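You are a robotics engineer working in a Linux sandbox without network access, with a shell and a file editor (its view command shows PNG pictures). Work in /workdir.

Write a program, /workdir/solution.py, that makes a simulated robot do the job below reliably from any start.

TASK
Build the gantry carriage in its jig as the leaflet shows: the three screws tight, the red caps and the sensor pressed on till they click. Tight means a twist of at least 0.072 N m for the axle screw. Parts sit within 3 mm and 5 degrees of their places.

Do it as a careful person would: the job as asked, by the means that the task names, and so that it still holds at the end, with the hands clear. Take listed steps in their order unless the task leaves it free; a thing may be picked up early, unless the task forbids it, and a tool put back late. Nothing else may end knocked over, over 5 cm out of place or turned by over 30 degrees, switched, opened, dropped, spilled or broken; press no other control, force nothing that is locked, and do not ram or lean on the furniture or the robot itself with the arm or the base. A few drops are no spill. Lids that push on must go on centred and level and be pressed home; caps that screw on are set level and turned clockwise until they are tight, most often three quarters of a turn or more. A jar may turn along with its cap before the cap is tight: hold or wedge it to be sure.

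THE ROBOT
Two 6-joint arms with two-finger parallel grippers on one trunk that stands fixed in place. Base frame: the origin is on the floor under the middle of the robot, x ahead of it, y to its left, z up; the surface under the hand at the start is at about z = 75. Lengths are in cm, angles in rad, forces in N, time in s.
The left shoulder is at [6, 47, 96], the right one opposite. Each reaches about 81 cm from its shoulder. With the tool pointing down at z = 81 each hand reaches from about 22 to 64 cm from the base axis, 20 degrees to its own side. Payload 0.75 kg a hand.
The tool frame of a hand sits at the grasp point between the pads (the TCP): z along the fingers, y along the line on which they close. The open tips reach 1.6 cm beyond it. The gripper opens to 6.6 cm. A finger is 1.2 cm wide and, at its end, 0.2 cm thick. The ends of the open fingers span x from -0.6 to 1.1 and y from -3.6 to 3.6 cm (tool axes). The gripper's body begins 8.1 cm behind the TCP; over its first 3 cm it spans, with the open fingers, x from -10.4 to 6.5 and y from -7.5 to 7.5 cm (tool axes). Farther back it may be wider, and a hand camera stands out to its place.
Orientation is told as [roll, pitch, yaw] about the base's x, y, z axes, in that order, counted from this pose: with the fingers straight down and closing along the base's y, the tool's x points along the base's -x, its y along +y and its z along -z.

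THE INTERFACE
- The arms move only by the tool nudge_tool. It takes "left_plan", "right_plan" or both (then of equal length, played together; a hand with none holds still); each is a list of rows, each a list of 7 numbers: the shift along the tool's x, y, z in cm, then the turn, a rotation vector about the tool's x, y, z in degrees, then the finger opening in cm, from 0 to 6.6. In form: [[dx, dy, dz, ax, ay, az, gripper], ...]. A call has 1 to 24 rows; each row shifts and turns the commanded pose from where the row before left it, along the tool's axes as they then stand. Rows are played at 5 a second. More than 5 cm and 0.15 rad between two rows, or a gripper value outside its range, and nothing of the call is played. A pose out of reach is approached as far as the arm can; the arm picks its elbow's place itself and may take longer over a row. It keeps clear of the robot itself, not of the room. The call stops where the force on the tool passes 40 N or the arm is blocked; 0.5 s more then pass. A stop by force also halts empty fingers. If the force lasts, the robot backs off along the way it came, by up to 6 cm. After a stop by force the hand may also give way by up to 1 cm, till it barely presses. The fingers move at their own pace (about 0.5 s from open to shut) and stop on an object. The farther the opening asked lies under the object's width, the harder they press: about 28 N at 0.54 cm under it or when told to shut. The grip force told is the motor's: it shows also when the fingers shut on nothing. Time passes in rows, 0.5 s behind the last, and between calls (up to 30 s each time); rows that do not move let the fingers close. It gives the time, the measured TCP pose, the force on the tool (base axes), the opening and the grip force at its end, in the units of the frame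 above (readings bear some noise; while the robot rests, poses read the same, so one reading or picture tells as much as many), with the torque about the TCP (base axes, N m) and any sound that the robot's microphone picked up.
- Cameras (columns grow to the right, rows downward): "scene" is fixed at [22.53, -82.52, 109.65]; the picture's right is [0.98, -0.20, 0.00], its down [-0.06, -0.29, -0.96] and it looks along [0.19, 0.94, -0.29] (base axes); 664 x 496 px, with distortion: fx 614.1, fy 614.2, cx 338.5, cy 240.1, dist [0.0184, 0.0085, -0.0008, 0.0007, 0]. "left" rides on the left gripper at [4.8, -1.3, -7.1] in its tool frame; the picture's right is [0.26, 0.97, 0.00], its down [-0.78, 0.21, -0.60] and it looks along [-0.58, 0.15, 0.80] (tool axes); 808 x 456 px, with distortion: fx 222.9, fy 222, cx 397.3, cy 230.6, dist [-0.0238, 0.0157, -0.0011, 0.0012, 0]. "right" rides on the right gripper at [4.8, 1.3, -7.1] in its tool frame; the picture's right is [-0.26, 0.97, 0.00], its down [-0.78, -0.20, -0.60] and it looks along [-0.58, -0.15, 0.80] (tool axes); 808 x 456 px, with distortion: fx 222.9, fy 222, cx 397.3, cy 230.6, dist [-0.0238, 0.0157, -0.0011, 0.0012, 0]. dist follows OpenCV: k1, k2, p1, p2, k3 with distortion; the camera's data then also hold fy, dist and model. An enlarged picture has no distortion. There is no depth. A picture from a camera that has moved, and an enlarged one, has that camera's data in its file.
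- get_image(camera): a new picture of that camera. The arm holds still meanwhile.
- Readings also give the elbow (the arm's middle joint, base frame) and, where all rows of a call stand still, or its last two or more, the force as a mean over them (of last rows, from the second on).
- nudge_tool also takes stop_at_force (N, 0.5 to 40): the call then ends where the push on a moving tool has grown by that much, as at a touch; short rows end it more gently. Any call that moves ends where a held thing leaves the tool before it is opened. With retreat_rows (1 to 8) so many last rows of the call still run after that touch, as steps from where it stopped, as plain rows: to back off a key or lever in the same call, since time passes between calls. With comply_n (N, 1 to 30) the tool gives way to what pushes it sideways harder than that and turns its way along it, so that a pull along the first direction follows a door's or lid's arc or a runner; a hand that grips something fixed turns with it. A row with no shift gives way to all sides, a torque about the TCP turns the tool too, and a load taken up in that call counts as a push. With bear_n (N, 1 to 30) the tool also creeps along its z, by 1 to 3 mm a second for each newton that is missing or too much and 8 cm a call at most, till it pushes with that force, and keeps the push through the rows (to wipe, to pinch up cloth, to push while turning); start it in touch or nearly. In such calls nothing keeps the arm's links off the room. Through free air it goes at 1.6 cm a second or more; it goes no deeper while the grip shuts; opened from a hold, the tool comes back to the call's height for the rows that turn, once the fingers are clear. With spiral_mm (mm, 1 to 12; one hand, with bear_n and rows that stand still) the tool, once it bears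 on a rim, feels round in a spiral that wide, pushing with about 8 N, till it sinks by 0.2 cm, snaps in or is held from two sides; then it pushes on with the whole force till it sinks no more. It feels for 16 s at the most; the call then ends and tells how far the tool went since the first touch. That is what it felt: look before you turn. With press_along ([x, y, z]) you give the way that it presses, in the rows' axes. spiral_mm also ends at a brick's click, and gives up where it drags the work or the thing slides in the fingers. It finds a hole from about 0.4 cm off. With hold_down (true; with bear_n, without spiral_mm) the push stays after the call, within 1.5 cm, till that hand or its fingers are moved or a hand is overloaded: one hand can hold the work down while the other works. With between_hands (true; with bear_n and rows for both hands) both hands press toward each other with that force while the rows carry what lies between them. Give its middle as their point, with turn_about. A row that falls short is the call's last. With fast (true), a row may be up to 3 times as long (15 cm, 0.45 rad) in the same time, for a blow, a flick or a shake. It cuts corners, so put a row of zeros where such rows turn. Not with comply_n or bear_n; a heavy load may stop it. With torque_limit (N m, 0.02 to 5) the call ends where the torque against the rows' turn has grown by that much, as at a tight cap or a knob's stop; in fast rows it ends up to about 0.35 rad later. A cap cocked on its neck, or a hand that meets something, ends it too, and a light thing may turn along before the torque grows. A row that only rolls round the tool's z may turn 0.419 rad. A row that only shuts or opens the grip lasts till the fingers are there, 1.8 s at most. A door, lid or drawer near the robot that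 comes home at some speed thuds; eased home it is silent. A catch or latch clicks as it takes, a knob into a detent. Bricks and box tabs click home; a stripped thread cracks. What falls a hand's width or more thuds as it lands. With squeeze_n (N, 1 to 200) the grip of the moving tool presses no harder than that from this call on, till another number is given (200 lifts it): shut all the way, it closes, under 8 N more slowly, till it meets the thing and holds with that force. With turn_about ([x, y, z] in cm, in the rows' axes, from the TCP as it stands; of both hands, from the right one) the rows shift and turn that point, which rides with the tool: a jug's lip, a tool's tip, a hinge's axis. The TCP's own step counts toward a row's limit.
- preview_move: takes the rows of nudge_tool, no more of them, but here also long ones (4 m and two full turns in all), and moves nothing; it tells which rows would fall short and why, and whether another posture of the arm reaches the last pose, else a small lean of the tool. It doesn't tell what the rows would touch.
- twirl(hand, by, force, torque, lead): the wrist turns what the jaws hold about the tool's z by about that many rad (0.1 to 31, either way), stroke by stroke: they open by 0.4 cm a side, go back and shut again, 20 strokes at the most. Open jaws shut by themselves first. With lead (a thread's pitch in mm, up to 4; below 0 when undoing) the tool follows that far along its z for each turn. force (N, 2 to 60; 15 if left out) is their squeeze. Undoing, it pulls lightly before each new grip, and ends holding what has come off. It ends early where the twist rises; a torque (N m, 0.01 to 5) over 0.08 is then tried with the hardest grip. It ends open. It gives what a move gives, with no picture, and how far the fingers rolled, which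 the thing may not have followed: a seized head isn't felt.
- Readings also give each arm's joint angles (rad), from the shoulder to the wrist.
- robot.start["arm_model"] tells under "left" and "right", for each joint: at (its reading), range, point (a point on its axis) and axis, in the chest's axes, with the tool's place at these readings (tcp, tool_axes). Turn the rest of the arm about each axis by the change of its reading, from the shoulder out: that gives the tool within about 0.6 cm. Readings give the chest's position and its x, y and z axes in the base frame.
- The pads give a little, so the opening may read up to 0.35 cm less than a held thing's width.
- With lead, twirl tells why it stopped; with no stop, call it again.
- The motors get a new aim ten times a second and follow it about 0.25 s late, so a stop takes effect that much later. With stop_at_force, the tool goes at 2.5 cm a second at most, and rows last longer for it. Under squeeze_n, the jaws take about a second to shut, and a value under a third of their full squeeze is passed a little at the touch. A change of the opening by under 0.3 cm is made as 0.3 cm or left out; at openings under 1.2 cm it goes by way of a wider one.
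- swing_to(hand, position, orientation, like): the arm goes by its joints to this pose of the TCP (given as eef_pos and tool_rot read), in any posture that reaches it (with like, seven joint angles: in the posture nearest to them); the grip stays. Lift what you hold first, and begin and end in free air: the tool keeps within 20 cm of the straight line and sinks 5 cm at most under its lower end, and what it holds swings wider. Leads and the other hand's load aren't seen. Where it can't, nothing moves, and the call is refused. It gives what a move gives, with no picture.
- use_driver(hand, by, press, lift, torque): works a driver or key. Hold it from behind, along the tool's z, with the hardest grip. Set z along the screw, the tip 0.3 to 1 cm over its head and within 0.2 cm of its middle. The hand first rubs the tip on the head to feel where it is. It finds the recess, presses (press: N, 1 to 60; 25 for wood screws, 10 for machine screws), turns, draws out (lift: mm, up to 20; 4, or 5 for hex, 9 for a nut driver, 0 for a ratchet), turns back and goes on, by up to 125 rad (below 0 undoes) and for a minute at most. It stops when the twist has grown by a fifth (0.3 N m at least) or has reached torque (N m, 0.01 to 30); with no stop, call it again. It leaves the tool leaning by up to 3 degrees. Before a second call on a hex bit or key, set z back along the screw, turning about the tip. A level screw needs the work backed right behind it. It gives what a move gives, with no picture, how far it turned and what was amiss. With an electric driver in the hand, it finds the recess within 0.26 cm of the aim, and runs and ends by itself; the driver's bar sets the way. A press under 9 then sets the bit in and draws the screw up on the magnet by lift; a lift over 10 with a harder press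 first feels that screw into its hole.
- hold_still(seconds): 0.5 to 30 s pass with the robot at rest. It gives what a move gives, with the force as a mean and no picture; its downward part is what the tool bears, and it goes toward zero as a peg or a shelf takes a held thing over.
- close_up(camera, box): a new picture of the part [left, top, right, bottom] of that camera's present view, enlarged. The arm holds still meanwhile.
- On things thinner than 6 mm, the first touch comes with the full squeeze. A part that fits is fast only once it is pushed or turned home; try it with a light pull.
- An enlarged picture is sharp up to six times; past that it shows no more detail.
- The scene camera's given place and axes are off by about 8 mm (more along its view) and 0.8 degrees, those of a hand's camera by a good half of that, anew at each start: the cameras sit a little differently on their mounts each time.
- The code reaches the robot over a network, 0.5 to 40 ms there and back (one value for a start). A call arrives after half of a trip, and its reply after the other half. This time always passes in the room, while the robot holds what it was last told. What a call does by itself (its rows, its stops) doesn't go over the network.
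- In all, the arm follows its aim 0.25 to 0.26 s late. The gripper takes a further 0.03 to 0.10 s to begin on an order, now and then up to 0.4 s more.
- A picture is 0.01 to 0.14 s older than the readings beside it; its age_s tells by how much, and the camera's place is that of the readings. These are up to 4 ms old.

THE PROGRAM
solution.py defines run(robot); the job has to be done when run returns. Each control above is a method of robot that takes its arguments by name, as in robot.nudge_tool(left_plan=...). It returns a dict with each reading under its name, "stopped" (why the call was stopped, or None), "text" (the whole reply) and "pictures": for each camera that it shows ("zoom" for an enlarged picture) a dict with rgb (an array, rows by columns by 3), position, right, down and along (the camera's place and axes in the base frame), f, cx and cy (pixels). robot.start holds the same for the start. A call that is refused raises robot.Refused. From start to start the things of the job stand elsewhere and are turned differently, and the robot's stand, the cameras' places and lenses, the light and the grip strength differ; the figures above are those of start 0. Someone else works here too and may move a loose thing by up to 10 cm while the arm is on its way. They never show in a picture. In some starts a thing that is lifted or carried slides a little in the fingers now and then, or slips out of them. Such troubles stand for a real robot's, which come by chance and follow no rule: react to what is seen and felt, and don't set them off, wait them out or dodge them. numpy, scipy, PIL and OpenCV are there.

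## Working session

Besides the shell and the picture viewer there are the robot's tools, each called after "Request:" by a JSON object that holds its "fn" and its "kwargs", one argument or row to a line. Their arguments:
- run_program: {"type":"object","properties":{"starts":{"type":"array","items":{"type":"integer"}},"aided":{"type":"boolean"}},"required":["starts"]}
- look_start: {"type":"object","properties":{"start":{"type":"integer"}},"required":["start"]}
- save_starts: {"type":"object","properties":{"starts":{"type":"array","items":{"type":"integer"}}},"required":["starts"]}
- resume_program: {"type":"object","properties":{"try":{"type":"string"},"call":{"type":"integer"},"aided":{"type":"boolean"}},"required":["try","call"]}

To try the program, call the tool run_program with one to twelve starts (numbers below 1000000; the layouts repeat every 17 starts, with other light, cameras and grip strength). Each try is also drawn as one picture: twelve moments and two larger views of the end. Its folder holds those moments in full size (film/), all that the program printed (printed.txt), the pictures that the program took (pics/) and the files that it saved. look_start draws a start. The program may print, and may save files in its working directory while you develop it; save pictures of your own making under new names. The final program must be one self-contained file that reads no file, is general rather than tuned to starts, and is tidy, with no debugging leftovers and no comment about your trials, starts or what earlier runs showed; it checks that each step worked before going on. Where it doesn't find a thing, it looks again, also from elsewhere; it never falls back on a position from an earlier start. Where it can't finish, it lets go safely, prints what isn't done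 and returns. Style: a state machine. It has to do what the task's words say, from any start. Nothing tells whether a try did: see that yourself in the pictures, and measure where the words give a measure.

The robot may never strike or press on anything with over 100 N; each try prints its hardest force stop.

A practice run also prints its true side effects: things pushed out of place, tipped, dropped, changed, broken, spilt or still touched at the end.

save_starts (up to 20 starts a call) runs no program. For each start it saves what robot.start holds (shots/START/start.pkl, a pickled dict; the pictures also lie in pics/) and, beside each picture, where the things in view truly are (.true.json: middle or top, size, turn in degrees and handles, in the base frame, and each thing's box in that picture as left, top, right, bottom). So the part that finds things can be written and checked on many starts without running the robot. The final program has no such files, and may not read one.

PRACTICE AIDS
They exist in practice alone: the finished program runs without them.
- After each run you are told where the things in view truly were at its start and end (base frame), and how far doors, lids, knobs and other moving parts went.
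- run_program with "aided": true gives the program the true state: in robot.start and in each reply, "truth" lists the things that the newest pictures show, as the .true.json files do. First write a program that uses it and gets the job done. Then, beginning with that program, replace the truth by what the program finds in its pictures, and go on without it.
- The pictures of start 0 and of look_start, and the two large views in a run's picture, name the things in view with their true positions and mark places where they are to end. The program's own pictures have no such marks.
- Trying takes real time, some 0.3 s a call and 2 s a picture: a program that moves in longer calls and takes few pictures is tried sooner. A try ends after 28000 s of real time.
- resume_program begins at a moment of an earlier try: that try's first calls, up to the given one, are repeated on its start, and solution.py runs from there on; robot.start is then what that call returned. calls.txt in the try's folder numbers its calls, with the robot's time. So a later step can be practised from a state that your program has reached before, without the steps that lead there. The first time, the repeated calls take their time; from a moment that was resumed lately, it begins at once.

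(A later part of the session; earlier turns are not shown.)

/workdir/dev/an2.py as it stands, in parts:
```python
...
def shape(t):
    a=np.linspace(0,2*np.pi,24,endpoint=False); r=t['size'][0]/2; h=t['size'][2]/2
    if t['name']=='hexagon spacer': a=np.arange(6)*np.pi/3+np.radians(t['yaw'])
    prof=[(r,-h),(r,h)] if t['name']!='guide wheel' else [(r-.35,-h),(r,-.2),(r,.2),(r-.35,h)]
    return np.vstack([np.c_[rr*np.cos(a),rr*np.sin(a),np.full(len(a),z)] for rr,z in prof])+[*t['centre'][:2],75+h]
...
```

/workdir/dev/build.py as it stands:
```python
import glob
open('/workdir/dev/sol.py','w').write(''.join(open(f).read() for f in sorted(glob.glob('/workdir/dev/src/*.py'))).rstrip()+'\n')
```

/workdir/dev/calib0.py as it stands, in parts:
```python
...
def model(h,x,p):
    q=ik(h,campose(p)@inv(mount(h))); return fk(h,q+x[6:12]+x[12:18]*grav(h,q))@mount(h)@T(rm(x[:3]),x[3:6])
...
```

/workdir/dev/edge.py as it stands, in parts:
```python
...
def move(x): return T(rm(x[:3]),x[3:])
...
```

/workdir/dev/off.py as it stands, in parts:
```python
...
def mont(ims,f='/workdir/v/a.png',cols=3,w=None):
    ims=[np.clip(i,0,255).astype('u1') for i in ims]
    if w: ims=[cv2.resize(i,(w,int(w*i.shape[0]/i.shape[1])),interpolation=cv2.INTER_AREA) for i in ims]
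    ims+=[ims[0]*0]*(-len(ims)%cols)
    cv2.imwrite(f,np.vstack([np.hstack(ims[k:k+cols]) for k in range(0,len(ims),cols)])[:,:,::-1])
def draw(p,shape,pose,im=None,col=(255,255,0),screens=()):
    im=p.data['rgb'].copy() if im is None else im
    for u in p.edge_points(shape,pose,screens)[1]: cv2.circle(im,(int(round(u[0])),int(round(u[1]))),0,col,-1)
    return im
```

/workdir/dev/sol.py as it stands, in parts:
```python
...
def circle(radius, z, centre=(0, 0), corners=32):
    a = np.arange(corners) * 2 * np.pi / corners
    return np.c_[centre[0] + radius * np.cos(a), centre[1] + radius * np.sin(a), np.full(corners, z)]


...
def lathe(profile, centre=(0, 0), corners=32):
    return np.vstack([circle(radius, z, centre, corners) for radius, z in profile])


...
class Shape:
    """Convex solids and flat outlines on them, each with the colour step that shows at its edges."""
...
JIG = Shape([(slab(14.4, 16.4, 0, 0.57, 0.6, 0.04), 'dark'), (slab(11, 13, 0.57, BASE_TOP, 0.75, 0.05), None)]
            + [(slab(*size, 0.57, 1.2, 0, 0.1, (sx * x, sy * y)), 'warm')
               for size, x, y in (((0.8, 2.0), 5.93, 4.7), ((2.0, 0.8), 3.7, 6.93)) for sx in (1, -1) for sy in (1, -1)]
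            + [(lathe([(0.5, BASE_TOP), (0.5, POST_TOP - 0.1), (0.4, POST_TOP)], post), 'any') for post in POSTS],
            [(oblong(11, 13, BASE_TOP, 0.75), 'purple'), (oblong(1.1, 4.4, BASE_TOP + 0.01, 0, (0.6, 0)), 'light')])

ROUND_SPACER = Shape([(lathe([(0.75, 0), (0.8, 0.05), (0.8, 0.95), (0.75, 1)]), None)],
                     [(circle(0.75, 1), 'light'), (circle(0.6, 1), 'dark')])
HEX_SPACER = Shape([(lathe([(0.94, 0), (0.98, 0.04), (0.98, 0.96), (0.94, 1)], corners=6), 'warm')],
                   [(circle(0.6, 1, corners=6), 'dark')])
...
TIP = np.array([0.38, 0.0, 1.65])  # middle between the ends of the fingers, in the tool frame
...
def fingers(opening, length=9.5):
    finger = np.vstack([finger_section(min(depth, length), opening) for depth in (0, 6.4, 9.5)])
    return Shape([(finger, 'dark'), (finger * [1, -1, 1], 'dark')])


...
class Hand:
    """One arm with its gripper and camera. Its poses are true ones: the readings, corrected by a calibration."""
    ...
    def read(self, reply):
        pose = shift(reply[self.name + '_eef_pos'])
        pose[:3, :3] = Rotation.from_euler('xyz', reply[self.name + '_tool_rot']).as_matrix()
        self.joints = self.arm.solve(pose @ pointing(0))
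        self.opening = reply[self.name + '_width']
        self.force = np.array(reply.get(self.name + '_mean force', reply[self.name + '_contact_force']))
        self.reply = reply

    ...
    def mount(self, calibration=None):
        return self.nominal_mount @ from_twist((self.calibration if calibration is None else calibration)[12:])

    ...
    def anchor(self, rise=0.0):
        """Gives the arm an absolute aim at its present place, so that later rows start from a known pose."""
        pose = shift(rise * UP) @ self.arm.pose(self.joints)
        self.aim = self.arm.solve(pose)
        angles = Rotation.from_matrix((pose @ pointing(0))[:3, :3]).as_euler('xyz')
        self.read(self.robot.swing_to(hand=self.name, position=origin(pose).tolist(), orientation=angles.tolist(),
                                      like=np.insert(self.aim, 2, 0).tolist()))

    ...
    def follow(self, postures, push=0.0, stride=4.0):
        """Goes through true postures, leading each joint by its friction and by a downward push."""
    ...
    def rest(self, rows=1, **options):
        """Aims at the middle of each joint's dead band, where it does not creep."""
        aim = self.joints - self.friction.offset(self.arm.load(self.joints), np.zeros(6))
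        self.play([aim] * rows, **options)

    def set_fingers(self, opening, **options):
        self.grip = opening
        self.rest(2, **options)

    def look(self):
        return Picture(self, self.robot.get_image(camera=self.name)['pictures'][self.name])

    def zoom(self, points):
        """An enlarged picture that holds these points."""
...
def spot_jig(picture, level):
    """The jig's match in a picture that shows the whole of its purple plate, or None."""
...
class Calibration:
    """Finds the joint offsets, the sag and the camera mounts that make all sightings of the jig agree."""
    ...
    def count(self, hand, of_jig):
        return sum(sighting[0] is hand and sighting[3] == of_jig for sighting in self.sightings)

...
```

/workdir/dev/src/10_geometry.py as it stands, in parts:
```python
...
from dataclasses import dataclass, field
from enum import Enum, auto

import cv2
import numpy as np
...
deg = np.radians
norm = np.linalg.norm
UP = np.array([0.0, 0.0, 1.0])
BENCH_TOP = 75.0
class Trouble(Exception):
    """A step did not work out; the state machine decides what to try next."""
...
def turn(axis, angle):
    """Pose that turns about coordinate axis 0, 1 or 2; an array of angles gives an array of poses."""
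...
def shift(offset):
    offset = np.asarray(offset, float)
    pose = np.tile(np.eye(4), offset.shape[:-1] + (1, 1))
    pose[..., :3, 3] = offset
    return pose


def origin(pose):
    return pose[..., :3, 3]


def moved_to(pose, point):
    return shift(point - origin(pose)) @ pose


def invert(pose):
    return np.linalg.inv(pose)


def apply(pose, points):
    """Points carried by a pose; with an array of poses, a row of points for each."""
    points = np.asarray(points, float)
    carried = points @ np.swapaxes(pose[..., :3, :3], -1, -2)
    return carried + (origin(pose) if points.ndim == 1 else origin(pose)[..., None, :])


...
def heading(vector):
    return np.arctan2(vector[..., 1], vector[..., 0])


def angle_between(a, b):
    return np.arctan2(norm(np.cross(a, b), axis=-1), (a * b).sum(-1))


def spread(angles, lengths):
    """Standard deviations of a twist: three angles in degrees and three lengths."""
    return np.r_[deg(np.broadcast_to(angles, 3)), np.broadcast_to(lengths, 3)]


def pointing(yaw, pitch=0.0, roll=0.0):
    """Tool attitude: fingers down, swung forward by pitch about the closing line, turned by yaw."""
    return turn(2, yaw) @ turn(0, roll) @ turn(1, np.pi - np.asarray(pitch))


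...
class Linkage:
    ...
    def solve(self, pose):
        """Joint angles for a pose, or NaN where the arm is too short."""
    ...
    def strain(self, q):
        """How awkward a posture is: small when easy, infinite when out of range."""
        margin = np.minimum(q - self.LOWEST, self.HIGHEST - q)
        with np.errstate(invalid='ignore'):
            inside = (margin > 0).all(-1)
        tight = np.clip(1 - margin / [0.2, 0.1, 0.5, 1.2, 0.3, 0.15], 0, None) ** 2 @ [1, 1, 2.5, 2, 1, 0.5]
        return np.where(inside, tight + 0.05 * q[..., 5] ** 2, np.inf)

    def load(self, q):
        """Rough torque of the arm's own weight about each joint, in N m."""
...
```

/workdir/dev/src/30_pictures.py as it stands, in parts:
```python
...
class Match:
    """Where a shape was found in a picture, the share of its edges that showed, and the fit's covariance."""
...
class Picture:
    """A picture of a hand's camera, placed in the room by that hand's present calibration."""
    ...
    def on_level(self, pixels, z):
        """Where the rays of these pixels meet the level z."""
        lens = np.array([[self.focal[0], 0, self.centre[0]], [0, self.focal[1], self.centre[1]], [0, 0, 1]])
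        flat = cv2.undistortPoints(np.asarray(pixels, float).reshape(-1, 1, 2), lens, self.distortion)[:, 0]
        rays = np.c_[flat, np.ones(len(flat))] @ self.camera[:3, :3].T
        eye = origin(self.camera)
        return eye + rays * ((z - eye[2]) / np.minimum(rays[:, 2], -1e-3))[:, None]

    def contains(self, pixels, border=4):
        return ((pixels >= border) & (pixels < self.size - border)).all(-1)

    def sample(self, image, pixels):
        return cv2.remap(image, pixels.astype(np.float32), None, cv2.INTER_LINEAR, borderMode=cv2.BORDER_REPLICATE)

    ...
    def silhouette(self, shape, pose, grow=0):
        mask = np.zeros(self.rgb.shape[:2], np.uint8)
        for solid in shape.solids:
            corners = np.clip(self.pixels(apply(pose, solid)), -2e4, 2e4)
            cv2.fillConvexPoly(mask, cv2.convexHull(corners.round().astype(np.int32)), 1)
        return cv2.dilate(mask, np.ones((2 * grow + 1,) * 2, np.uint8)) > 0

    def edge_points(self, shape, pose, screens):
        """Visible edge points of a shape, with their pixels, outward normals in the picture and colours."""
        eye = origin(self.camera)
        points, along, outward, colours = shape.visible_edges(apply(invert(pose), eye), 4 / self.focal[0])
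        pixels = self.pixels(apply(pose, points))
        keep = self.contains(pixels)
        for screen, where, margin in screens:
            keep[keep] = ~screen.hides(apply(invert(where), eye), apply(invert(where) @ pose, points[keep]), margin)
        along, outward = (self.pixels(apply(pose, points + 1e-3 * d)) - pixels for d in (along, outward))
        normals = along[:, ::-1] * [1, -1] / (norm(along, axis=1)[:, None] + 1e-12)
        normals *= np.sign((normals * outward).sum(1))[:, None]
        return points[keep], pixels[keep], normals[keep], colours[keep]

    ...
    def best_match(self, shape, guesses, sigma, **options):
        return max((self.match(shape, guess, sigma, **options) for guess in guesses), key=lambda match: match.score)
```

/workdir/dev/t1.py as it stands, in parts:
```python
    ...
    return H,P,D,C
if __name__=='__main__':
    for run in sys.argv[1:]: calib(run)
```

View /workdir/v/a.png

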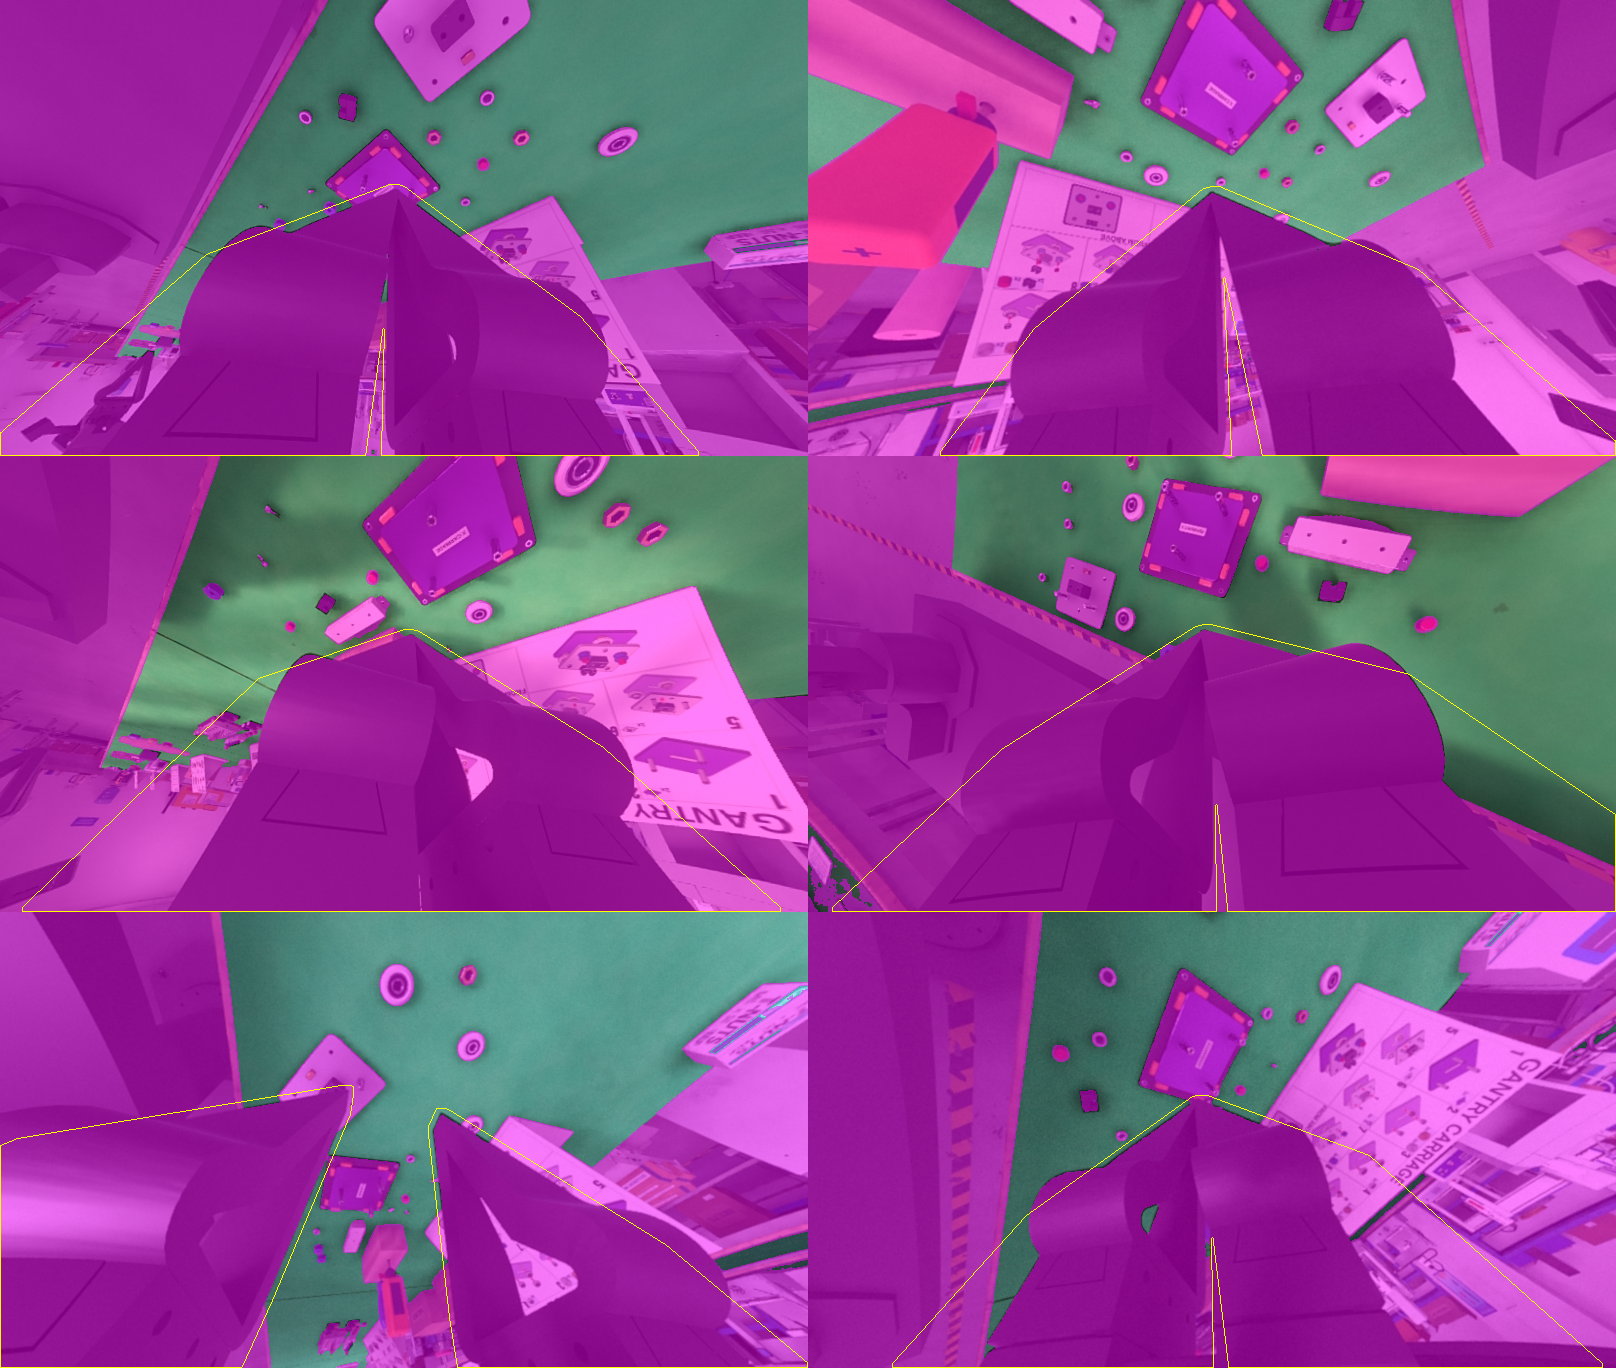

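```bash
cd /workdir; cat > dev/src/25_kinds.py <<'E'
# ------------------------------------------------------------------------------------------ parts

@dataclass
class Grasp:
    """A pose of the tool in a part's frame, the part's width there and what speaks against it."""
    pose: np.ndarray
    width: float
    cost: float


def pinches(centre, width, reach, pitches, yaws=(0,), offsets=(0,)):
    """Grasps whose fingertips go so far beyond a point of the part, from several directions (degrees)."""
    return [Grasp(shift(centre) @ pointing(deg(yaw), deg(pitch)) @ shift([offset, 0, reach] - TIP), width, abs(offset))
            for yaw, pitch, offset in itertools.product(yaws, pitches, offsets)]


@dataclass(eq=False)
class Kind:
    """A sort of part. Its frame lies in the middle of its underside, as it sits in the carriage."""
    name: str
    shape: Shape
    colour: str
    folds: int  # how often it looks the same in a turn about its axis
    grasps: list
    tips: tuple = (0,)  # the ways it lies on the bench, in degrees about its y axis

    def __post_init__(self):
        self.symmetries = turn(2, np.arange(self.folds) * 2 * np.pi / self.folds)
        self.middle = self.shape.points[:, 2].max() / 2 * UP
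        self.radius = norm(self.shape.points - self.middle, axis=1).max()

    def lying(self, place, yaw, tip):
        """Its pose with the middle over a place on the bench."""
        pose = turn(1, deg(tip)) @ shift(-self.middle)
        return shift(place - apply(pose, self.shape.points)[:, 2].min() * UP) @ turn(2, yaw) @ pose


ROUND = 24
LEANS = range(-45, 46, 5)
ROUND_SPACER = Kind('round spacer', ROUND_SPACER_SHAPE, 'grey', ROUND, pinches((0, 0, 0.62), 1.6, 0.27, LEANS))
HEX_SPACER = Kind('hexagon spacer', HEX_SPACER_SHAPE, 'yellow', 6, pinches((0, 0, 0.62), 1.7, 0.27, LEANS))
WHEEL = Kind('guide wheel', WHEEL_SHAPE, 'grey', ROUND, pinches((0, 0, 0.6), 3.9, 0.32, LEANS))
PLATE = Kind('tool plate', PLATE_SHAPE, 'grey', 1, pinches((0.2, 0, 1.7), 3.6, 0.5, LEANS, (0, 180))
             + pinches((0.2, 0, 1.7), 2.4, 0.5, LEANS, (90, 270)))
SCREW = Kind('axle screw', SCREW_SHAPE, 'grey', ROUND,
             pinches((0, 0, 1.36), 0.9, 0.27, range(-110, 111, 5), offsets=(-0.22, 0, 0.22)), (79.5, 115))
IDLER = Kind('belt idler', IDLER_SHAPE, 'blue', ROUND, pinches((0, 0, 0.9), 2.4, 0.4, LEANS))
CAP = Kind('idler cap', CAP_SHAPE, 'red', ROUND, pinches((0, 0, 0.7), 1.4, 0.3, LEANS))
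SENSOR = Kind('home sensor', SENSOR_SHAPE, 'black', 2, pinches((0, 0, 1.3), 2.8, 0.35, range(-110, 111, 5)), (90, 0))
KINDS = (ROUND_SPACER, HEX_SPACER, WHEEL, PLATE, SCREW, IDLER, CAP, SENSOR)


@dataclass(eq=False)
class Part:
    kind: Kind
    pose: np.ndarray
    fitted: bool = False

    @property
    def middle(self):
        return apply(self.pose, self.kind.middle)


E
python3 - <<'E'
import re
p='/workdir/dev/src/20_shapes.py'; s=open(p).read()
for n in ('ROUND_SPACER','HEX_SPACER','WHEEL','PLATE','SCREW','IDLER','CAP','SENSOR'):
    s=re.sub(r'^%s = Shape'%n,'%s_SHAPE = Shape'%n,s,flags=re.M)
open(p,'w').write(s)

p='/workdir/dev/src/30_pictures.py'; s=open(p).read()
s=s.replace('''    def edge_points(self''','''    @cached_property
    def strangeness(self):
        """How far each pixel is from showing the green mat: above 1 it shows something else."""
        logs = np.log(self.rgb + 6)
        tint = logs[..., [0, 2]] - logs[..., [1]]
        green = (tint[..., 0] < -0.25) & (tint[..., 1] < 0) & (tint[..., 1] > -0.5)
        if green.sum() < 500:
            return np.full(green.shape, 2, np.float32)
        return np.maximum(norm(tint - np.median(tint[green], 0), axis=2) / 0.2,
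                          0.3 * np.median(self.rgb[green, 1]) / (self.rgb[..., 1] + 1))

    def blobs(self, level):
        """The things that lie apart on the mat, each with its outline on the bench and the name of its colour."""
        mask = cv2.morphologyEx((self.strangeness > 1).astype(np.uint8), cv2.MORPH_CLOSE, np.ones((3, 3)))
        _, labels, boxes, _ = cv2.connectedComponentsWithStats(mask)
        for label, (left, top, width, height, area) in enumerate(boxes[1:], 1):
            if area >= 6 and self.contains(np.array([[left, top], [left + width, top + height]]), 2).all():
                rows, columns = np.nonzero(labels[top:top + height, left:left + width] == label)
                outline = cv2.convexHull(np.c_[columns + left, rows + top].astype(np.int32))[:, 0]
                yield self.on_level(outline, level), self.colour_name(self.rgb[rows + top, columns + left])

    def colour_name(self, colours):
        red, green, blue = colours.mean(0)
        tests = dict(red=red > 1.4 * green, blue=blue > 1.6 * red and blue > 1.15 * green, yellow=red > 1.3 * blue,
                     black=np.percentile(colours, 75) < 0.45 * np.median(self.rgb[self.strangeness < 1, 1]), grey=True)
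        return next(name for name, passed in tests.items() if passed)

    def edge_points(self''')
s=s.rstrip()+'''

    def match_screw(self, guesses, screens=()):
        """Fits a screw that lies on the mat. It mirrors the mat, save where it throws the view upward."""
        middle = self.pixels(apply(guesses[0], SCREW.middle))
        scale = 25 * norm(origin(guesses[0]) - origin(self.camera)) / self.focal[0]  # window pixels per pixel
        window = middle + (np.stack(np.meshgrid(np.arange(100), np.arange(100)), -1) - 50) / scale
        hidden = np.any([self.silhouette(screen, where, 3) for screen, where, _ in screens], 0) if screens else False
        shown = self.sample(1 - hidden * np.ones_like(self.strangeness), window)
        seen = cv2.GaussianBlur(self.sample(np.clip(self.strangeness - 0.5, 0, 1), window), (0, 0), 1.2) * shown
        normals = np.cross(SCREW_FACETS[:, 2] - SCREW_FACETS[:, 0], SCREW_FACETS[:, 3] - SCREW_FACETS[:, 1])
        normals /= norm(normals, axis=1)[:, None]
        recess = SCREW_FACETS[:, :, 2].min(1) > 1.59

        def difference(pose):
            view = SCREW.middle - apply(invert(pose), origin(self.camera))
            facing = normals @ view / norm(view)
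            rising = (view / norm(view) - 2 * facing[:, None] * normals) @ pose[2, :3]
            shade = np.where(recess, 1, np.clip(0.5 + 2 * rising, 0, 1))
            corners = (16 * (100 + 2 * scale * (self.pixels(apply(pose, SCREW_FACETS)) - middle))).astype(np.int32)
            drawn = np.zeros((200, 200), np.float32)
            for k in np.flatnonzero(facing < 0)[::1 if view[2] < 0 else -1]:
                cv2.fillConvexPoly(drawn, corners[k], float(shade[k]), cv2.LINE_8, 4)
            drawn = cv2.GaussianBlur(drawn, (0, 0), 2.4)[::2, ::2] * shown
            return ((drawn - seen) ** 2).sum() / ((drawn ** 2).sum() + (seen ** 2).sum() + 1e-6)

        def moved(guess, move):
            pivot = shift(apply(guess, SCREW.middle))
            return pivot @ shift([move[0], move[1], 0]) @ turn(2, move[2]) @ invert(pivot) @ guess

        matches = []
        for guess in sorted(guesses, key=difference)[:3]:
            fit = minimize(lambda move: difference(moved(guess, move)), np.zeros(3), method='Nelder-Mead',
                           options=dict(initial_simplex=0.2 * np.eye(4, 3), xatol=0.005, fatol=0.001))
            matches.append(Match(moved(guess, fit.x), 1 - 2 * fit.fun))
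        return max(matches, key=lambda match: match.score)


'''
open(p,'w').write(s)
p='/workdir/dev/src/20_shapes.py'; s=open(p).read()
s=s.replace('''IDLER_SHAPE =''','''SCREW_RINGS = lathe([(0.18, 0), (0.24, 0.07), (0.24, 1.2), (0.45, 1.2), (0.45, 1.44), (0.41, 1.54), (0.33, 1.595),
                     (0.26, 1.6), (0.01, 1.6)], corners=16).reshape(-1, 16, 3)
SCREW_FACETS = np.stack([SCREW_RINGS[:-1], np.roll(SCREW_RINGS[:-1], -1, 1), np.roll(SCREW_RINGS[1:], -1, 1),
                         SCREW_RINGS[1:]], 2).reshape(-1, 4, 3)
IDLER_SHAPE =''')
open(p,'w').write(s)
p='/workdir/dev/src/30_pictures.py'; s=open(p).read()
s=s.replace("recess = SCREW_FACETS[:, :, 2].min(1) > 1.59","recess = SCREW_FACETS[:, :, 2].min(1) > 1.599")
open(p,'w').write(s)
p='/workdir/dev/src/10_geometry.py'; s=open(p).read()
s=s.replace("from enum import Enum, auto\n","from enum import Enum, auto\nfrom functools import cached_property\n")
open(p,'w').write(s)
E
cat > dev/src/60_bench.py <<'E'
# ------------------------------------------------------------------------------------------ bench

class Carving:
    """Finds what else stands on the bench: wherever the mat shows, the line of sight is free."""
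    CORNER, COUNT = np.array([18.0, -62.0]), (66, 124, 23)

    def __init__(self, level):
        self.cells = np.moveaxis(np.indices(self.COUNT), 0, -1) + np.r_[self.CORNER + 0.5, level + 0.3]
        self.free = np.zeros(self.COUNT, bool)
        self.covered = np.zeros(self.COUNT, int)
        self.explained = np.zeros(self.COUNT[:2], bool)

    def add(self, picture):
        mat = cv2.erode((picture.strangeness < 1).astype(np.uint8), np.ones((3, 3))) > 0
        state = np.where(picture.silhouette(fingers(picture.opening), picture.tool, 20) & ~mat, 0, 2 - mat)
        undecided = ~self.free
        pixels = picture.pixels(self.cells[undecided])
        ahead = apply(invert(picture.camera), self.cells[undecided])[:, 2] > 3
        columns, rows = np.clip(pixels.round(), 0, picture.size - 1).astype(int).T
        seen = state[rows, columns] * (picture.contains(pixels) & ahead)
        self.covered[undecided] += seen == 2
        self.free[undecided] = seen == 1

    def explain(self, shape, pose):
        """Leaves out the place of a thing whose shape is known."""
        planes = ConvexHull(apply(pose, shape.points)[:, :2]).equations
        self.explained |= (self.cells[:, :, 0, :2] @ planes[:, :2].T + planes[:, 2]).max(2) < 1.3

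    def heights(self):
        ground = self.free[:, :, 0]
        on_mat = cv2.fillConvexPoly(np.zeros(ground.shape, np.uint8), cv2.convexHull(np.argwhere(ground)[:, ::-1].astype(np.int32)), 1)
        on_mat = np.maximum.accumulate(cv2.erode(on_mat, np.ones((3, 3))), 0) > 0
        solid = ~self.free & (self.covered >= 2)
        standing = ndimage.binary_opening(solid[:, :, 0] & on_mat & ~self.explained, np.ones((2, 2)))
        return np.where(standing, (solid * (np.arange(self.COUNT[2]) + 1.0)).max(2), 0)


class Bench:
    """What is known of the bench: the jig, the parts and the room that other things take up."""

    def __init__(self, jig):
        self.jig, self.level = jig, origin(jig)[2]
        self.parts, self.riddles = [], []
        self.carving = Carving(self.level)
        self.carving.explain(JIG, jig)

    def loose(self, kind=None):
        return [part for part in self.parts if not part.fitted and kind in (None, part.kind)]

    def things(self, without=None):
        return [(JIG, self.jig)] + [(part.kind.shape, part.pose) for part in self.parts if part is not without]

    def screens(self, picture, without=None):
        """The things that may hide the edges of another."""
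        return picture.screens() + [(shape, pose, 0.03) for shape, pose in self.things(without) if shape is not without]

    def scan(self, hand, held=None):
        """Takes a picture, forgets the parts that are gone and identifies the new ones."""
        picture = hand.look()
        eye = origin(picture.camera)
        self.carving.add(picture)
        for part in self.loose():
            around = part.middle + circle(0.8, 0, corners=8)
            if part is not held and picture.contains(picture.pixels(around)).all() and self.in_plain_view(eye, part.middle):
                if not (picture.strangeness[picture.silhouette(Shape([(np.r_[around, around + 0.3 * UP], None)]), np.eye(4))] > 1).any():
                    self.parts.remove(part)
        for outline, colour in picture.blobs(self.level + 0.5):
            centre, size, angle = cv2.minAreaRect(outline[:, :2].astype(np.float32))
            place, distance = np.r_[centre, self.level], norm(np.r_[centre, self.level] - eye)
            known = any(norm((part.middle - place)[:2]) < max(0.8 * part.kind.radius, 1.2) for part in self.parts)
            tried = any(norm(spot - place) < 1 and distance > 0.8 * nearest for spot, nearest in self.riddles)
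            kinds = [kind for kind in KINDS if kind.colour == colour and 0.5 * kind.radius < max(size) < 2.6 * kind.radius + 0.5]
            if kinds and not known and not tried and self.in_plain_view(eye, place):
                if not self.identify(hand, kinds, place, deg(angle)):
                    self.riddles.append((place, distance))
        return picture

    @staticmethod
    def in_plain_view(eye, point):
        return norm(eye - point) < 46 and angle_between(eye - point, UP) < deg(52)

    def identify(self, hand, kinds, place, yaw):
        """Tries these kinds of part on an enlarged picture of a place."""
        picture = hand.zoom(place + lathe([(kinds[-1].radius + 1, z) for z in (0, 2)]))
        for kind in kinds:
            turns = 12 if kind is SCREW else {ROUND: 1, 6: 3}.get(kind.folds, 8)
            yaws = yaw + np.arange(turns) * 2 * np.pi / turns / (6 if kind.folds == 6 else 1)
            match = self.locate(picture, kind, [kind.lying(place, y, tip) for y in yaws for tip in kind.tips], 0.8)
            if match.score > 0.62:
                self.parts.append(Part(kind, match.pose))
                self.carving.explain(kind.shape, match.pose)
                return True
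        return False

    def locate(self, picture, kind, guesses, doubt):
        """The best match of a part that lies on the bench, within so many cm of one of the guesses."""
        if kind is SCREW:
            return picture.match_screw(guesses, picture.screens())
        pivot = shift(apply(guesses[0], kind.middle))
        pixels = picture.focal[0] / norm(origin(pivot) - origin(picture.camera))
        sigma = spread((0.1, 0.1, 0.1 if kind.folds == ROUND else 15), (doubt, doubt, 0.15))
        return picture.best_match(kind.shape, guesses, sigma, screens=picture.screens(), pivot=pivot,
                                  reach=int(np.clip(0.1 * kind.radius * pixels, 4, 20)), slide=int(doubt * pixels))


E
cat > dev/src/80_survey.py <<'E'
# ----------------------------------------------------------------------------------------- survey

SURVEY_HEIGHT = BENCH_TOP + 26
WORK_MIDDLE = np.array([42.0, 0.0, BENCH_TOP])
# A view is given by the swing of the lean away from the arm's line, that lean and the hand's spin, in degrees.
JIG_VIEWS = ((0, 20, 0), (30, 25, -70), (-30, 25, 70), (0, 35, 150))
BENCH_VIEWS = (((34, 38), (0, 0, 0)), ((58, 38), (0, 20, 0)), ((40, 26), (0, 10, 60)), ((30, 10), (0, 15, 0)),
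               ((46, 6), (0, 20, 0)), ((58, 8), (0, 30, 0)), ((56, 22), (0, 30, -60)))


def overlooking(hand, point, height, view):
    """A posture at this height of the tool, with the point in the camera's free view."""
    swing, lean, spin = deg(view)
    attitude = pointing(heading(point - hand.arm.shoulder) + hand.side * swing, lean) @ turn(2, hand.side * spin)
    sight, eye = apply(attitude, [-0.12, 0, 1]), origin(attitude @ hand.mount())
    return hand.arm.solve(moved_to(attitude, point - eye - sight * (point[2] - height - eye[2]) / sight[2]))


def parked(hand):
    return hand.arm.solve(shift([29, 45 * hand.side, SURVEY_HEIGHT + 2]) @ pointing(0))


def glide(hand, posture):
    """Goes to a posture above everything on the bench and comes to rest; tells whether it is in reach."""
    if not np.isfinite(hand.arm.strain(posture)):
        return False
    hand.follow([posture])
    hand.rest()
    return True


def sight_fingers(hand, calibration):
    hand.set_fingers(4.0)
    picture = hand.zoom(apply(hand.pose, fingers(4.0, 2.5).points))
    match = picture.best_match(fingers(hand.opening), picture.tool @ shift(np.outer((-0.8, -0.4, 0, 0.4, 0.8), UP)),
                               spread(0.7, 0.4), slide=70, reach=20)
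    if match.score > 0.85:
        calibration.add(picture, match, of_jig=False)


def calibrate(hands):
    """Calibrates both hands and returns the jig's pose."""
    calibration = Calibration(hands)
    for hand in hands:
        hand.anchor(max(SURVEY_HEIGHT + 1 - origin(hand.pose)[2], 0))
        glide(hand, parked(hand))
    for hand in hands:
        for place, view in BENCH_VIEWS:
            sight_fingers(hand, calibration)
            if calibration.count(hand, of_jig=False):
                break
            glide(hand, overlooking(hand, np.r_[place[0], place[1] * hand.side, BENCH_TOP], SURVEY_HEIGHT, view))
        hand.grip = 0.0
        for attempt, view in enumerate(2 * JIG_VIEWS):
            middle = WORK_MIDDLE + [0, 4 * attempt * hand.side, 0] if calibration.jig is None else origin(calibration.jig)
            if glide(hand, overlooking(hand, middle, SURVEY_HEIGHT, view)):
                picture = hand.look() if calibration.jig is None else hand.zoom(middle + lathe([(13, 0), (13, 4)]))
                if match := spot_jig(picture, BENCH_TOP):
                    calibration.add(picture, match)
            if calibration.count(hand, of_jig=True) >= len(JIG_VIEWS):
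                break
        glide(hand, parked(hand))
        if calibration.count(hand, of_jig=True) < 2 or not calibration.count(hand, of_jig=False):
            raise Trouble(f'the {hand.name} hand could not be calibrated on the jig')
    calibration.solve()
    return calibration


def survey(hands, bench, offset=(0, 0)):
    for hand in hands:
        hand.grip = 0.0
        for place, view in BENCH_VIEWS:
            point = np.r_[np.add(place, offset) * (1, hand.side), bench.level]
            if glide(hand, overlooking(hand, point, SURVEY_HEIGHT, view)):
                bench.scan(hand)
        glide(hand, parked(hand))


E
cat > dev/dbg.py <<'E'
# development helpers (not part of the final program)
import sys,pickle,time; sys.path.insert(0,'/workdir/dev')
import sol
from sol import *
np.set_printoptions(precision=2,suppress=True,linewidth=220)
LOG=[]
_init=Picture.__init__
def init(self,hand,data):
    _init(self,hand,data)
    if data is not hand.lens:
        d=dict(data); d['rgb']=cv2.imencode('.png',d['rgb'],[cv2.IMWRITE_PNG_COMPRESSION,1])[1]
        self.index=len(LOG); LOG.append(dict(hand=hand.name,joints=hand.joints,opening=hand.opening,data=d,cal=hand.calibration,fits=[],time=hand.reply['time_s']))
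Picture.__init__=init
NAMES={id(k.shape):k.name for k in KINDS}; NAMES[id(JIG)]='jig'
def note(self,name,m):
    if hasattr(self,'index'): LOG[self.index]['fits'].append((name,m.pose,m.score))
    return m
_match=Picture.match; _ms=Picture.match_screw
Picture.match=lambda self,shape,*a,**k: note(self,NAMES.get(id(shape),'fingers'),_match(self,shape,*a,**k))
Picture.match_screw=lambda self,*a,**k: note(self,'axle screw',_ms(self,*a,**k))
def save(robot,**k):
    start={n:v for n,v in robot.start.items()}
    pickle.dump(dict(pics=LOG,start=start,**k),open('data.pkl','wb'))
E
cat > solution.py <<'E'
import sys; sys.path.insert(0,'/workdir/dev')
from dbg import *
def run(robot):
    hands=[Hand(robot,'left'),Hand(robot,'right')]; bench=None
    try:
        C=calibrate(hands); bench=Bench(C.jig); survey(hands,bench)
        print(origin(C.jig),len(bench.parts),[len(bench.loose(k)) for k in KINDS],len(bench.riddles),time.process_time())
    finally: save(robot,parts=bench and [(p.kind.name,p.pose) for p in bench.parts],jig=bench and bench.jig,heights=bench and bench.carving.heights(),riddles=bench and bench.riddles)
E
python3 dev/build.py; cat > dev/t4.py <<'E'
import sys; sys.path.insert(0,'dev')
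from off import *
import pickle
D=pickle.load(open('runs/006_start0/data.pkl','rb'))['pics']; X0=pickle.load(open('dev/x0.pkl','rb'))
from calib0 import model
class Rb: start=pickle.load(open('shots/0/start.pkl','rb'))
ims=[]
for i,c in((85,0),(87,0),(89,0),(97,1),(99,1),(101,1)):
    d=D[i]; h=Hand(Rb,d['cam']); C=model(d['cam'],X0[d['cam']],d); h.joints=h.arm.solve(C@invert(h.mount())); p=Picture(h,d)
    place=p.on_level([[440,235]],75.3)[0]; place[2]=75
    t=time.time(); m=p.match_screw([SCREW.lying(place,y,tip) for y in np.arange(12)*np.pi/6 for tip in SCREW.tips]); print(round(m.score,2),apply(m.pose,SCREW.middle),np.degrees(heading(m.pose[:3,2])),m.pose[2,2].round(2),time.time()-t)
    ims.append(cv2.resize(draw(p,SCREW.shape,m.pose)[120:350,330:560],None,fx=2,fy=2))
mont(ims)
E
python3 dev/t4.py
```

```text
0.98 [ 27.55 -23.68  75.38] -168.7409659817604 0.18 0.11922836303710938
0.96 [ 27.67 -23.93  75.38] -169.14257757589328 0.18 0.12163662910461426
0.96 [ 27.5  -23.57  75.38] -168.65391240854072 0.18 0.10680580139160156
0.97 [ 31.95 -10.71  75.38] -128.55574795887043 0.18 0.11354398727416992
0.61 [ 32.   -10.79  75.38] -127.9847410546204 0.18 0.11503744125366211
0.92 [ 31.99 -10.6   75.38] -127.2836617391936 0.18 0.09310674667358398
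```

View /workdir/v/a.png

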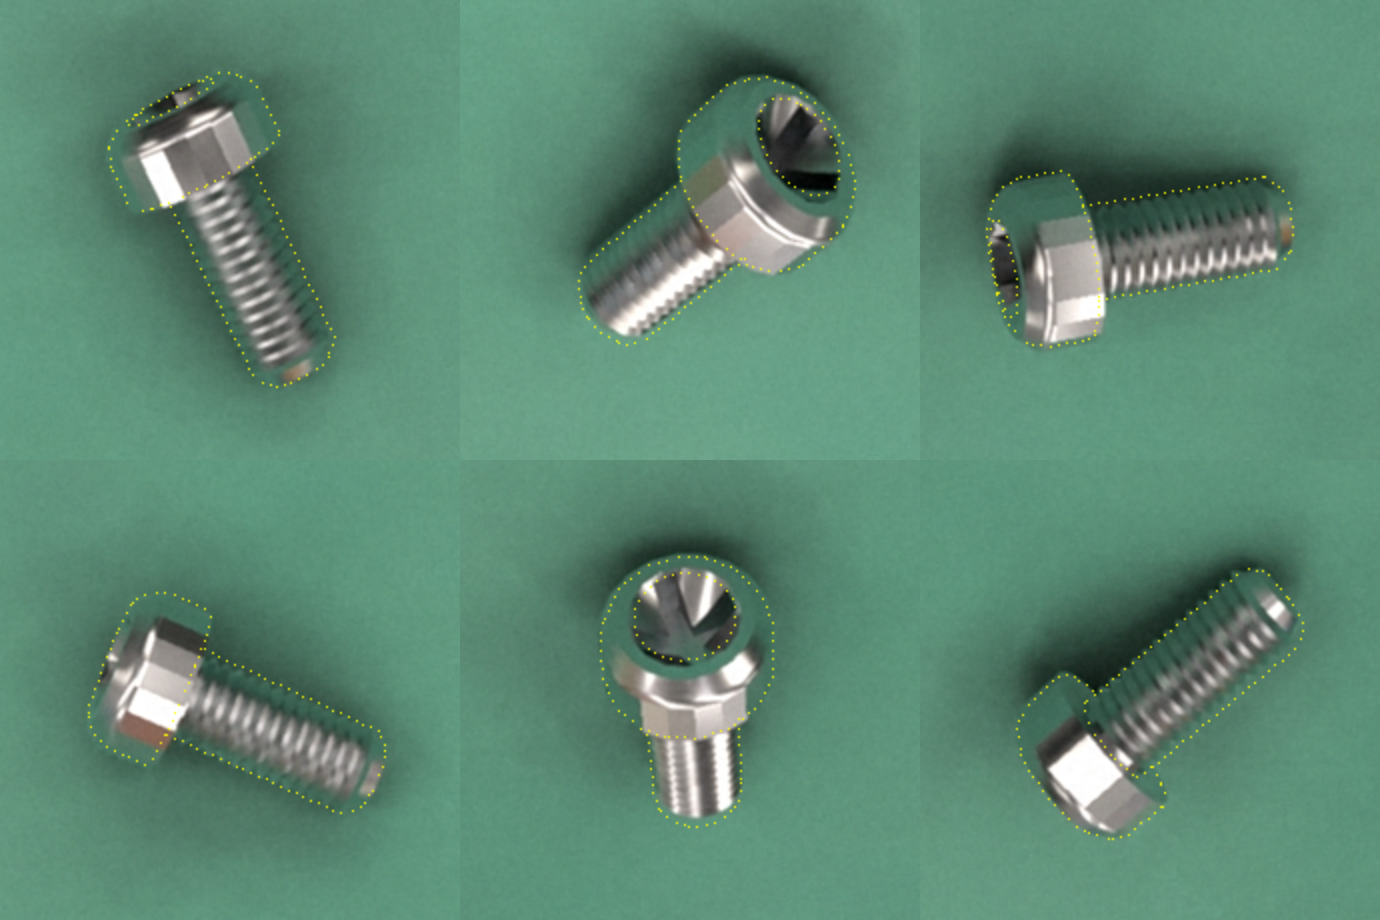

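```bash
cd /workdir; sed -i 's/1 - 2 \* fit.fun/1 - 1.5 * fit.fun/' dev/src/30_pictures.py; python3 dev/build.py; cat > dev/off.py <<'E'
# offline helpers: replay saved pictures
import sys,pickle,json,glob,time; sys.path.insert(0,'/workdir/dev')
from sol import *
np.set_printoptions(precision=2,suppress=True,linewidth=220)
KN={k.name:k for k in KINDS}
class Run:
    def __init__(s,run):
        s.D=pickle.load(open(f'/workdir/runs/{run}/data.pkl','rb')); s.start=s.D['start']; s.no=int(run.split('start')[1])
        s.H={n:Hand(s,n) for n in('left','right')}; s.L=s.D['pics']
    def pic(s,i,last=False):
        p=s.L[i]; h=s.H[p['hand']]; h.joints=p['joints']; h.opening=p['opening']
        h.calibration=[q for q in s.L if q['hand']==p['hand']][-1]['cal'] if last else p['cal']
        d=dict(p['data']); d['rgb']=cv2.imdecode(d['rgb'],1); return Picture(h,d)
    def show(s,i,gamma=1,best=True):
        p=s.pic(i); im=(255*(p.data['rgb']/255.)**gamma).astype('u1'); F={}
        for n,pose,sc in s.L[i]['fits']:
            if n not in F or sc>F[n][1] or not best: F[n]=(pose,sc)
        for k,(n,(pose,sc)) in enumerate(F.items()):
            draw(p,JIG if n=='jig' else fingers(p.opening) if n=='fingers' else KN[n].shape,pose,im)
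            cv2.putText(im,f'{n} {sc:.2f}',(5,50+25*k),0,.8,(255,255,0),2)
        cv2.putText(im,f'#{i} {p.hand.name} t={s.L[i]["time"]}',(5,22),0,.8,(255,255,0),2)
        return im
def truth(start):
    T={}
    for f in glob.glob(f'/workdir/shots/{start%17}/pics/*.true.json'):
        for t in json.load(open(f))['things']: T[tuple(t['centre'])]=t
    return list(T.values())
def mont(ims,f='/workdir/v/a.png',cols=3,w=None):
    ims=[np.clip(i,0,255).astype('u1') for i in ims]
    if w: ims=[cv2.resize(i,(w,int(w*ims[0].shape[0]/ims[0].shape[1])),interpolation=cv2.INTER_AREA) for i in ims]
    ims+=[ims[0]*0]*(-len(ims)%cols)
    cv2.imwrite(f,np.vstack([np.hstack(ims[k:k+cols]) for k in range(0,len(ims),cols)])[:,:,::-1])
def draw(p,shape,pose,im=None,col=(255,255,0),screens=()):
    im=p.data['rgb'].copy() if im is None else im
    for u in p.edge_points(shape,pose,screens)[1]: cv2.circle(im,(int(round(u[0])),int(round(u[1]))),1 if p.focal[0]>500 else 0,col,-1)
    return im
if __name__=='__main__':
    # off.py RUN indices cols width gamma
    R=Run(sys.argv[1]); I=eval('np.r_[%s]'%sys.argv[2]); a=sys.argv[3:]+[3,600,1][len(sys.argv)-3:]
    mont([R.show(i%len(R.L),float(a[2])) for i in I],cols=int(a[0]),w=int(a[1]))
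E
cat > dev/t5.py <<'E'
from off import *
ims=[]
for run in sys.argv[1:]:
    R=Run(run); D=R.D
    if D['jig'] is None: print(run,'no jig'); continue
    Hh=D['heights']; im=cv2.resize(cv2.applyColorMap((Hh*11).astype('u1'),cv2.COLORMAP_TURBO)[:,:,::-1],None,fx=6,fy=6,interpolation=cv2.INTER_NEAREST)
    px=lambda P:((np.atleast_2d(P)[:,[1,0]]-[-62,18])*6).astype('i4')
    cv2.polylines(im,[cv2.convexHull(px(apply(D['jig'],JIG.points)))],1,(255,0,255))
    for n,pose in D['parts']: cv2.polylines(im,[cv2.convexHull(px(apply(pose,KN[n].shape.points)))],1,(255,255,255)); cv2.putText(im,n.split()[0][:3]+n.split()[1][:2],px(origin(pose))[0]+6,0,.35,(255,255,255))
    for P,d in D['riddles']: cv2.drawMarker(im,px(P)[0],(255,0,0),1,8)
    err=[]
    for t in truth(R.no):
        e=[apply(pose,KN[n].middle)-t['centre'] for n,pose in D['parts'] if n==t['name']]
        e=min(e,key=norm) if e else np.ones(3)*9
        if norm(e[:2])>1: cv2.circle(im,px(np.array(t['centre']))[0],8,(255,255,0),2); print('  missing',t['name'],t['centre'])
        else: err.append(e)
    sc={}
    for p in R.L:
        if p['fits']:
            n,pose,s=max(p['fits'],key=lambda f:f[2]); sc.setdefault(n,[]).append(round(s,2))
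    print(run,origin(D['jig']),len(D['parts']),'err',np.mean(err,0),np.std(err,0),len(R.L),{n[:9]:min(v) for n,v in sc.items()})
    cv2.putText(im,run,(5,15),0,.5,(255,255,255)); ims.append(im)
mont(ims,cols=2 if len(ims)<7 else 3,w=None if len(ims)<7 else 660)
E
```

```text
(no output)
```

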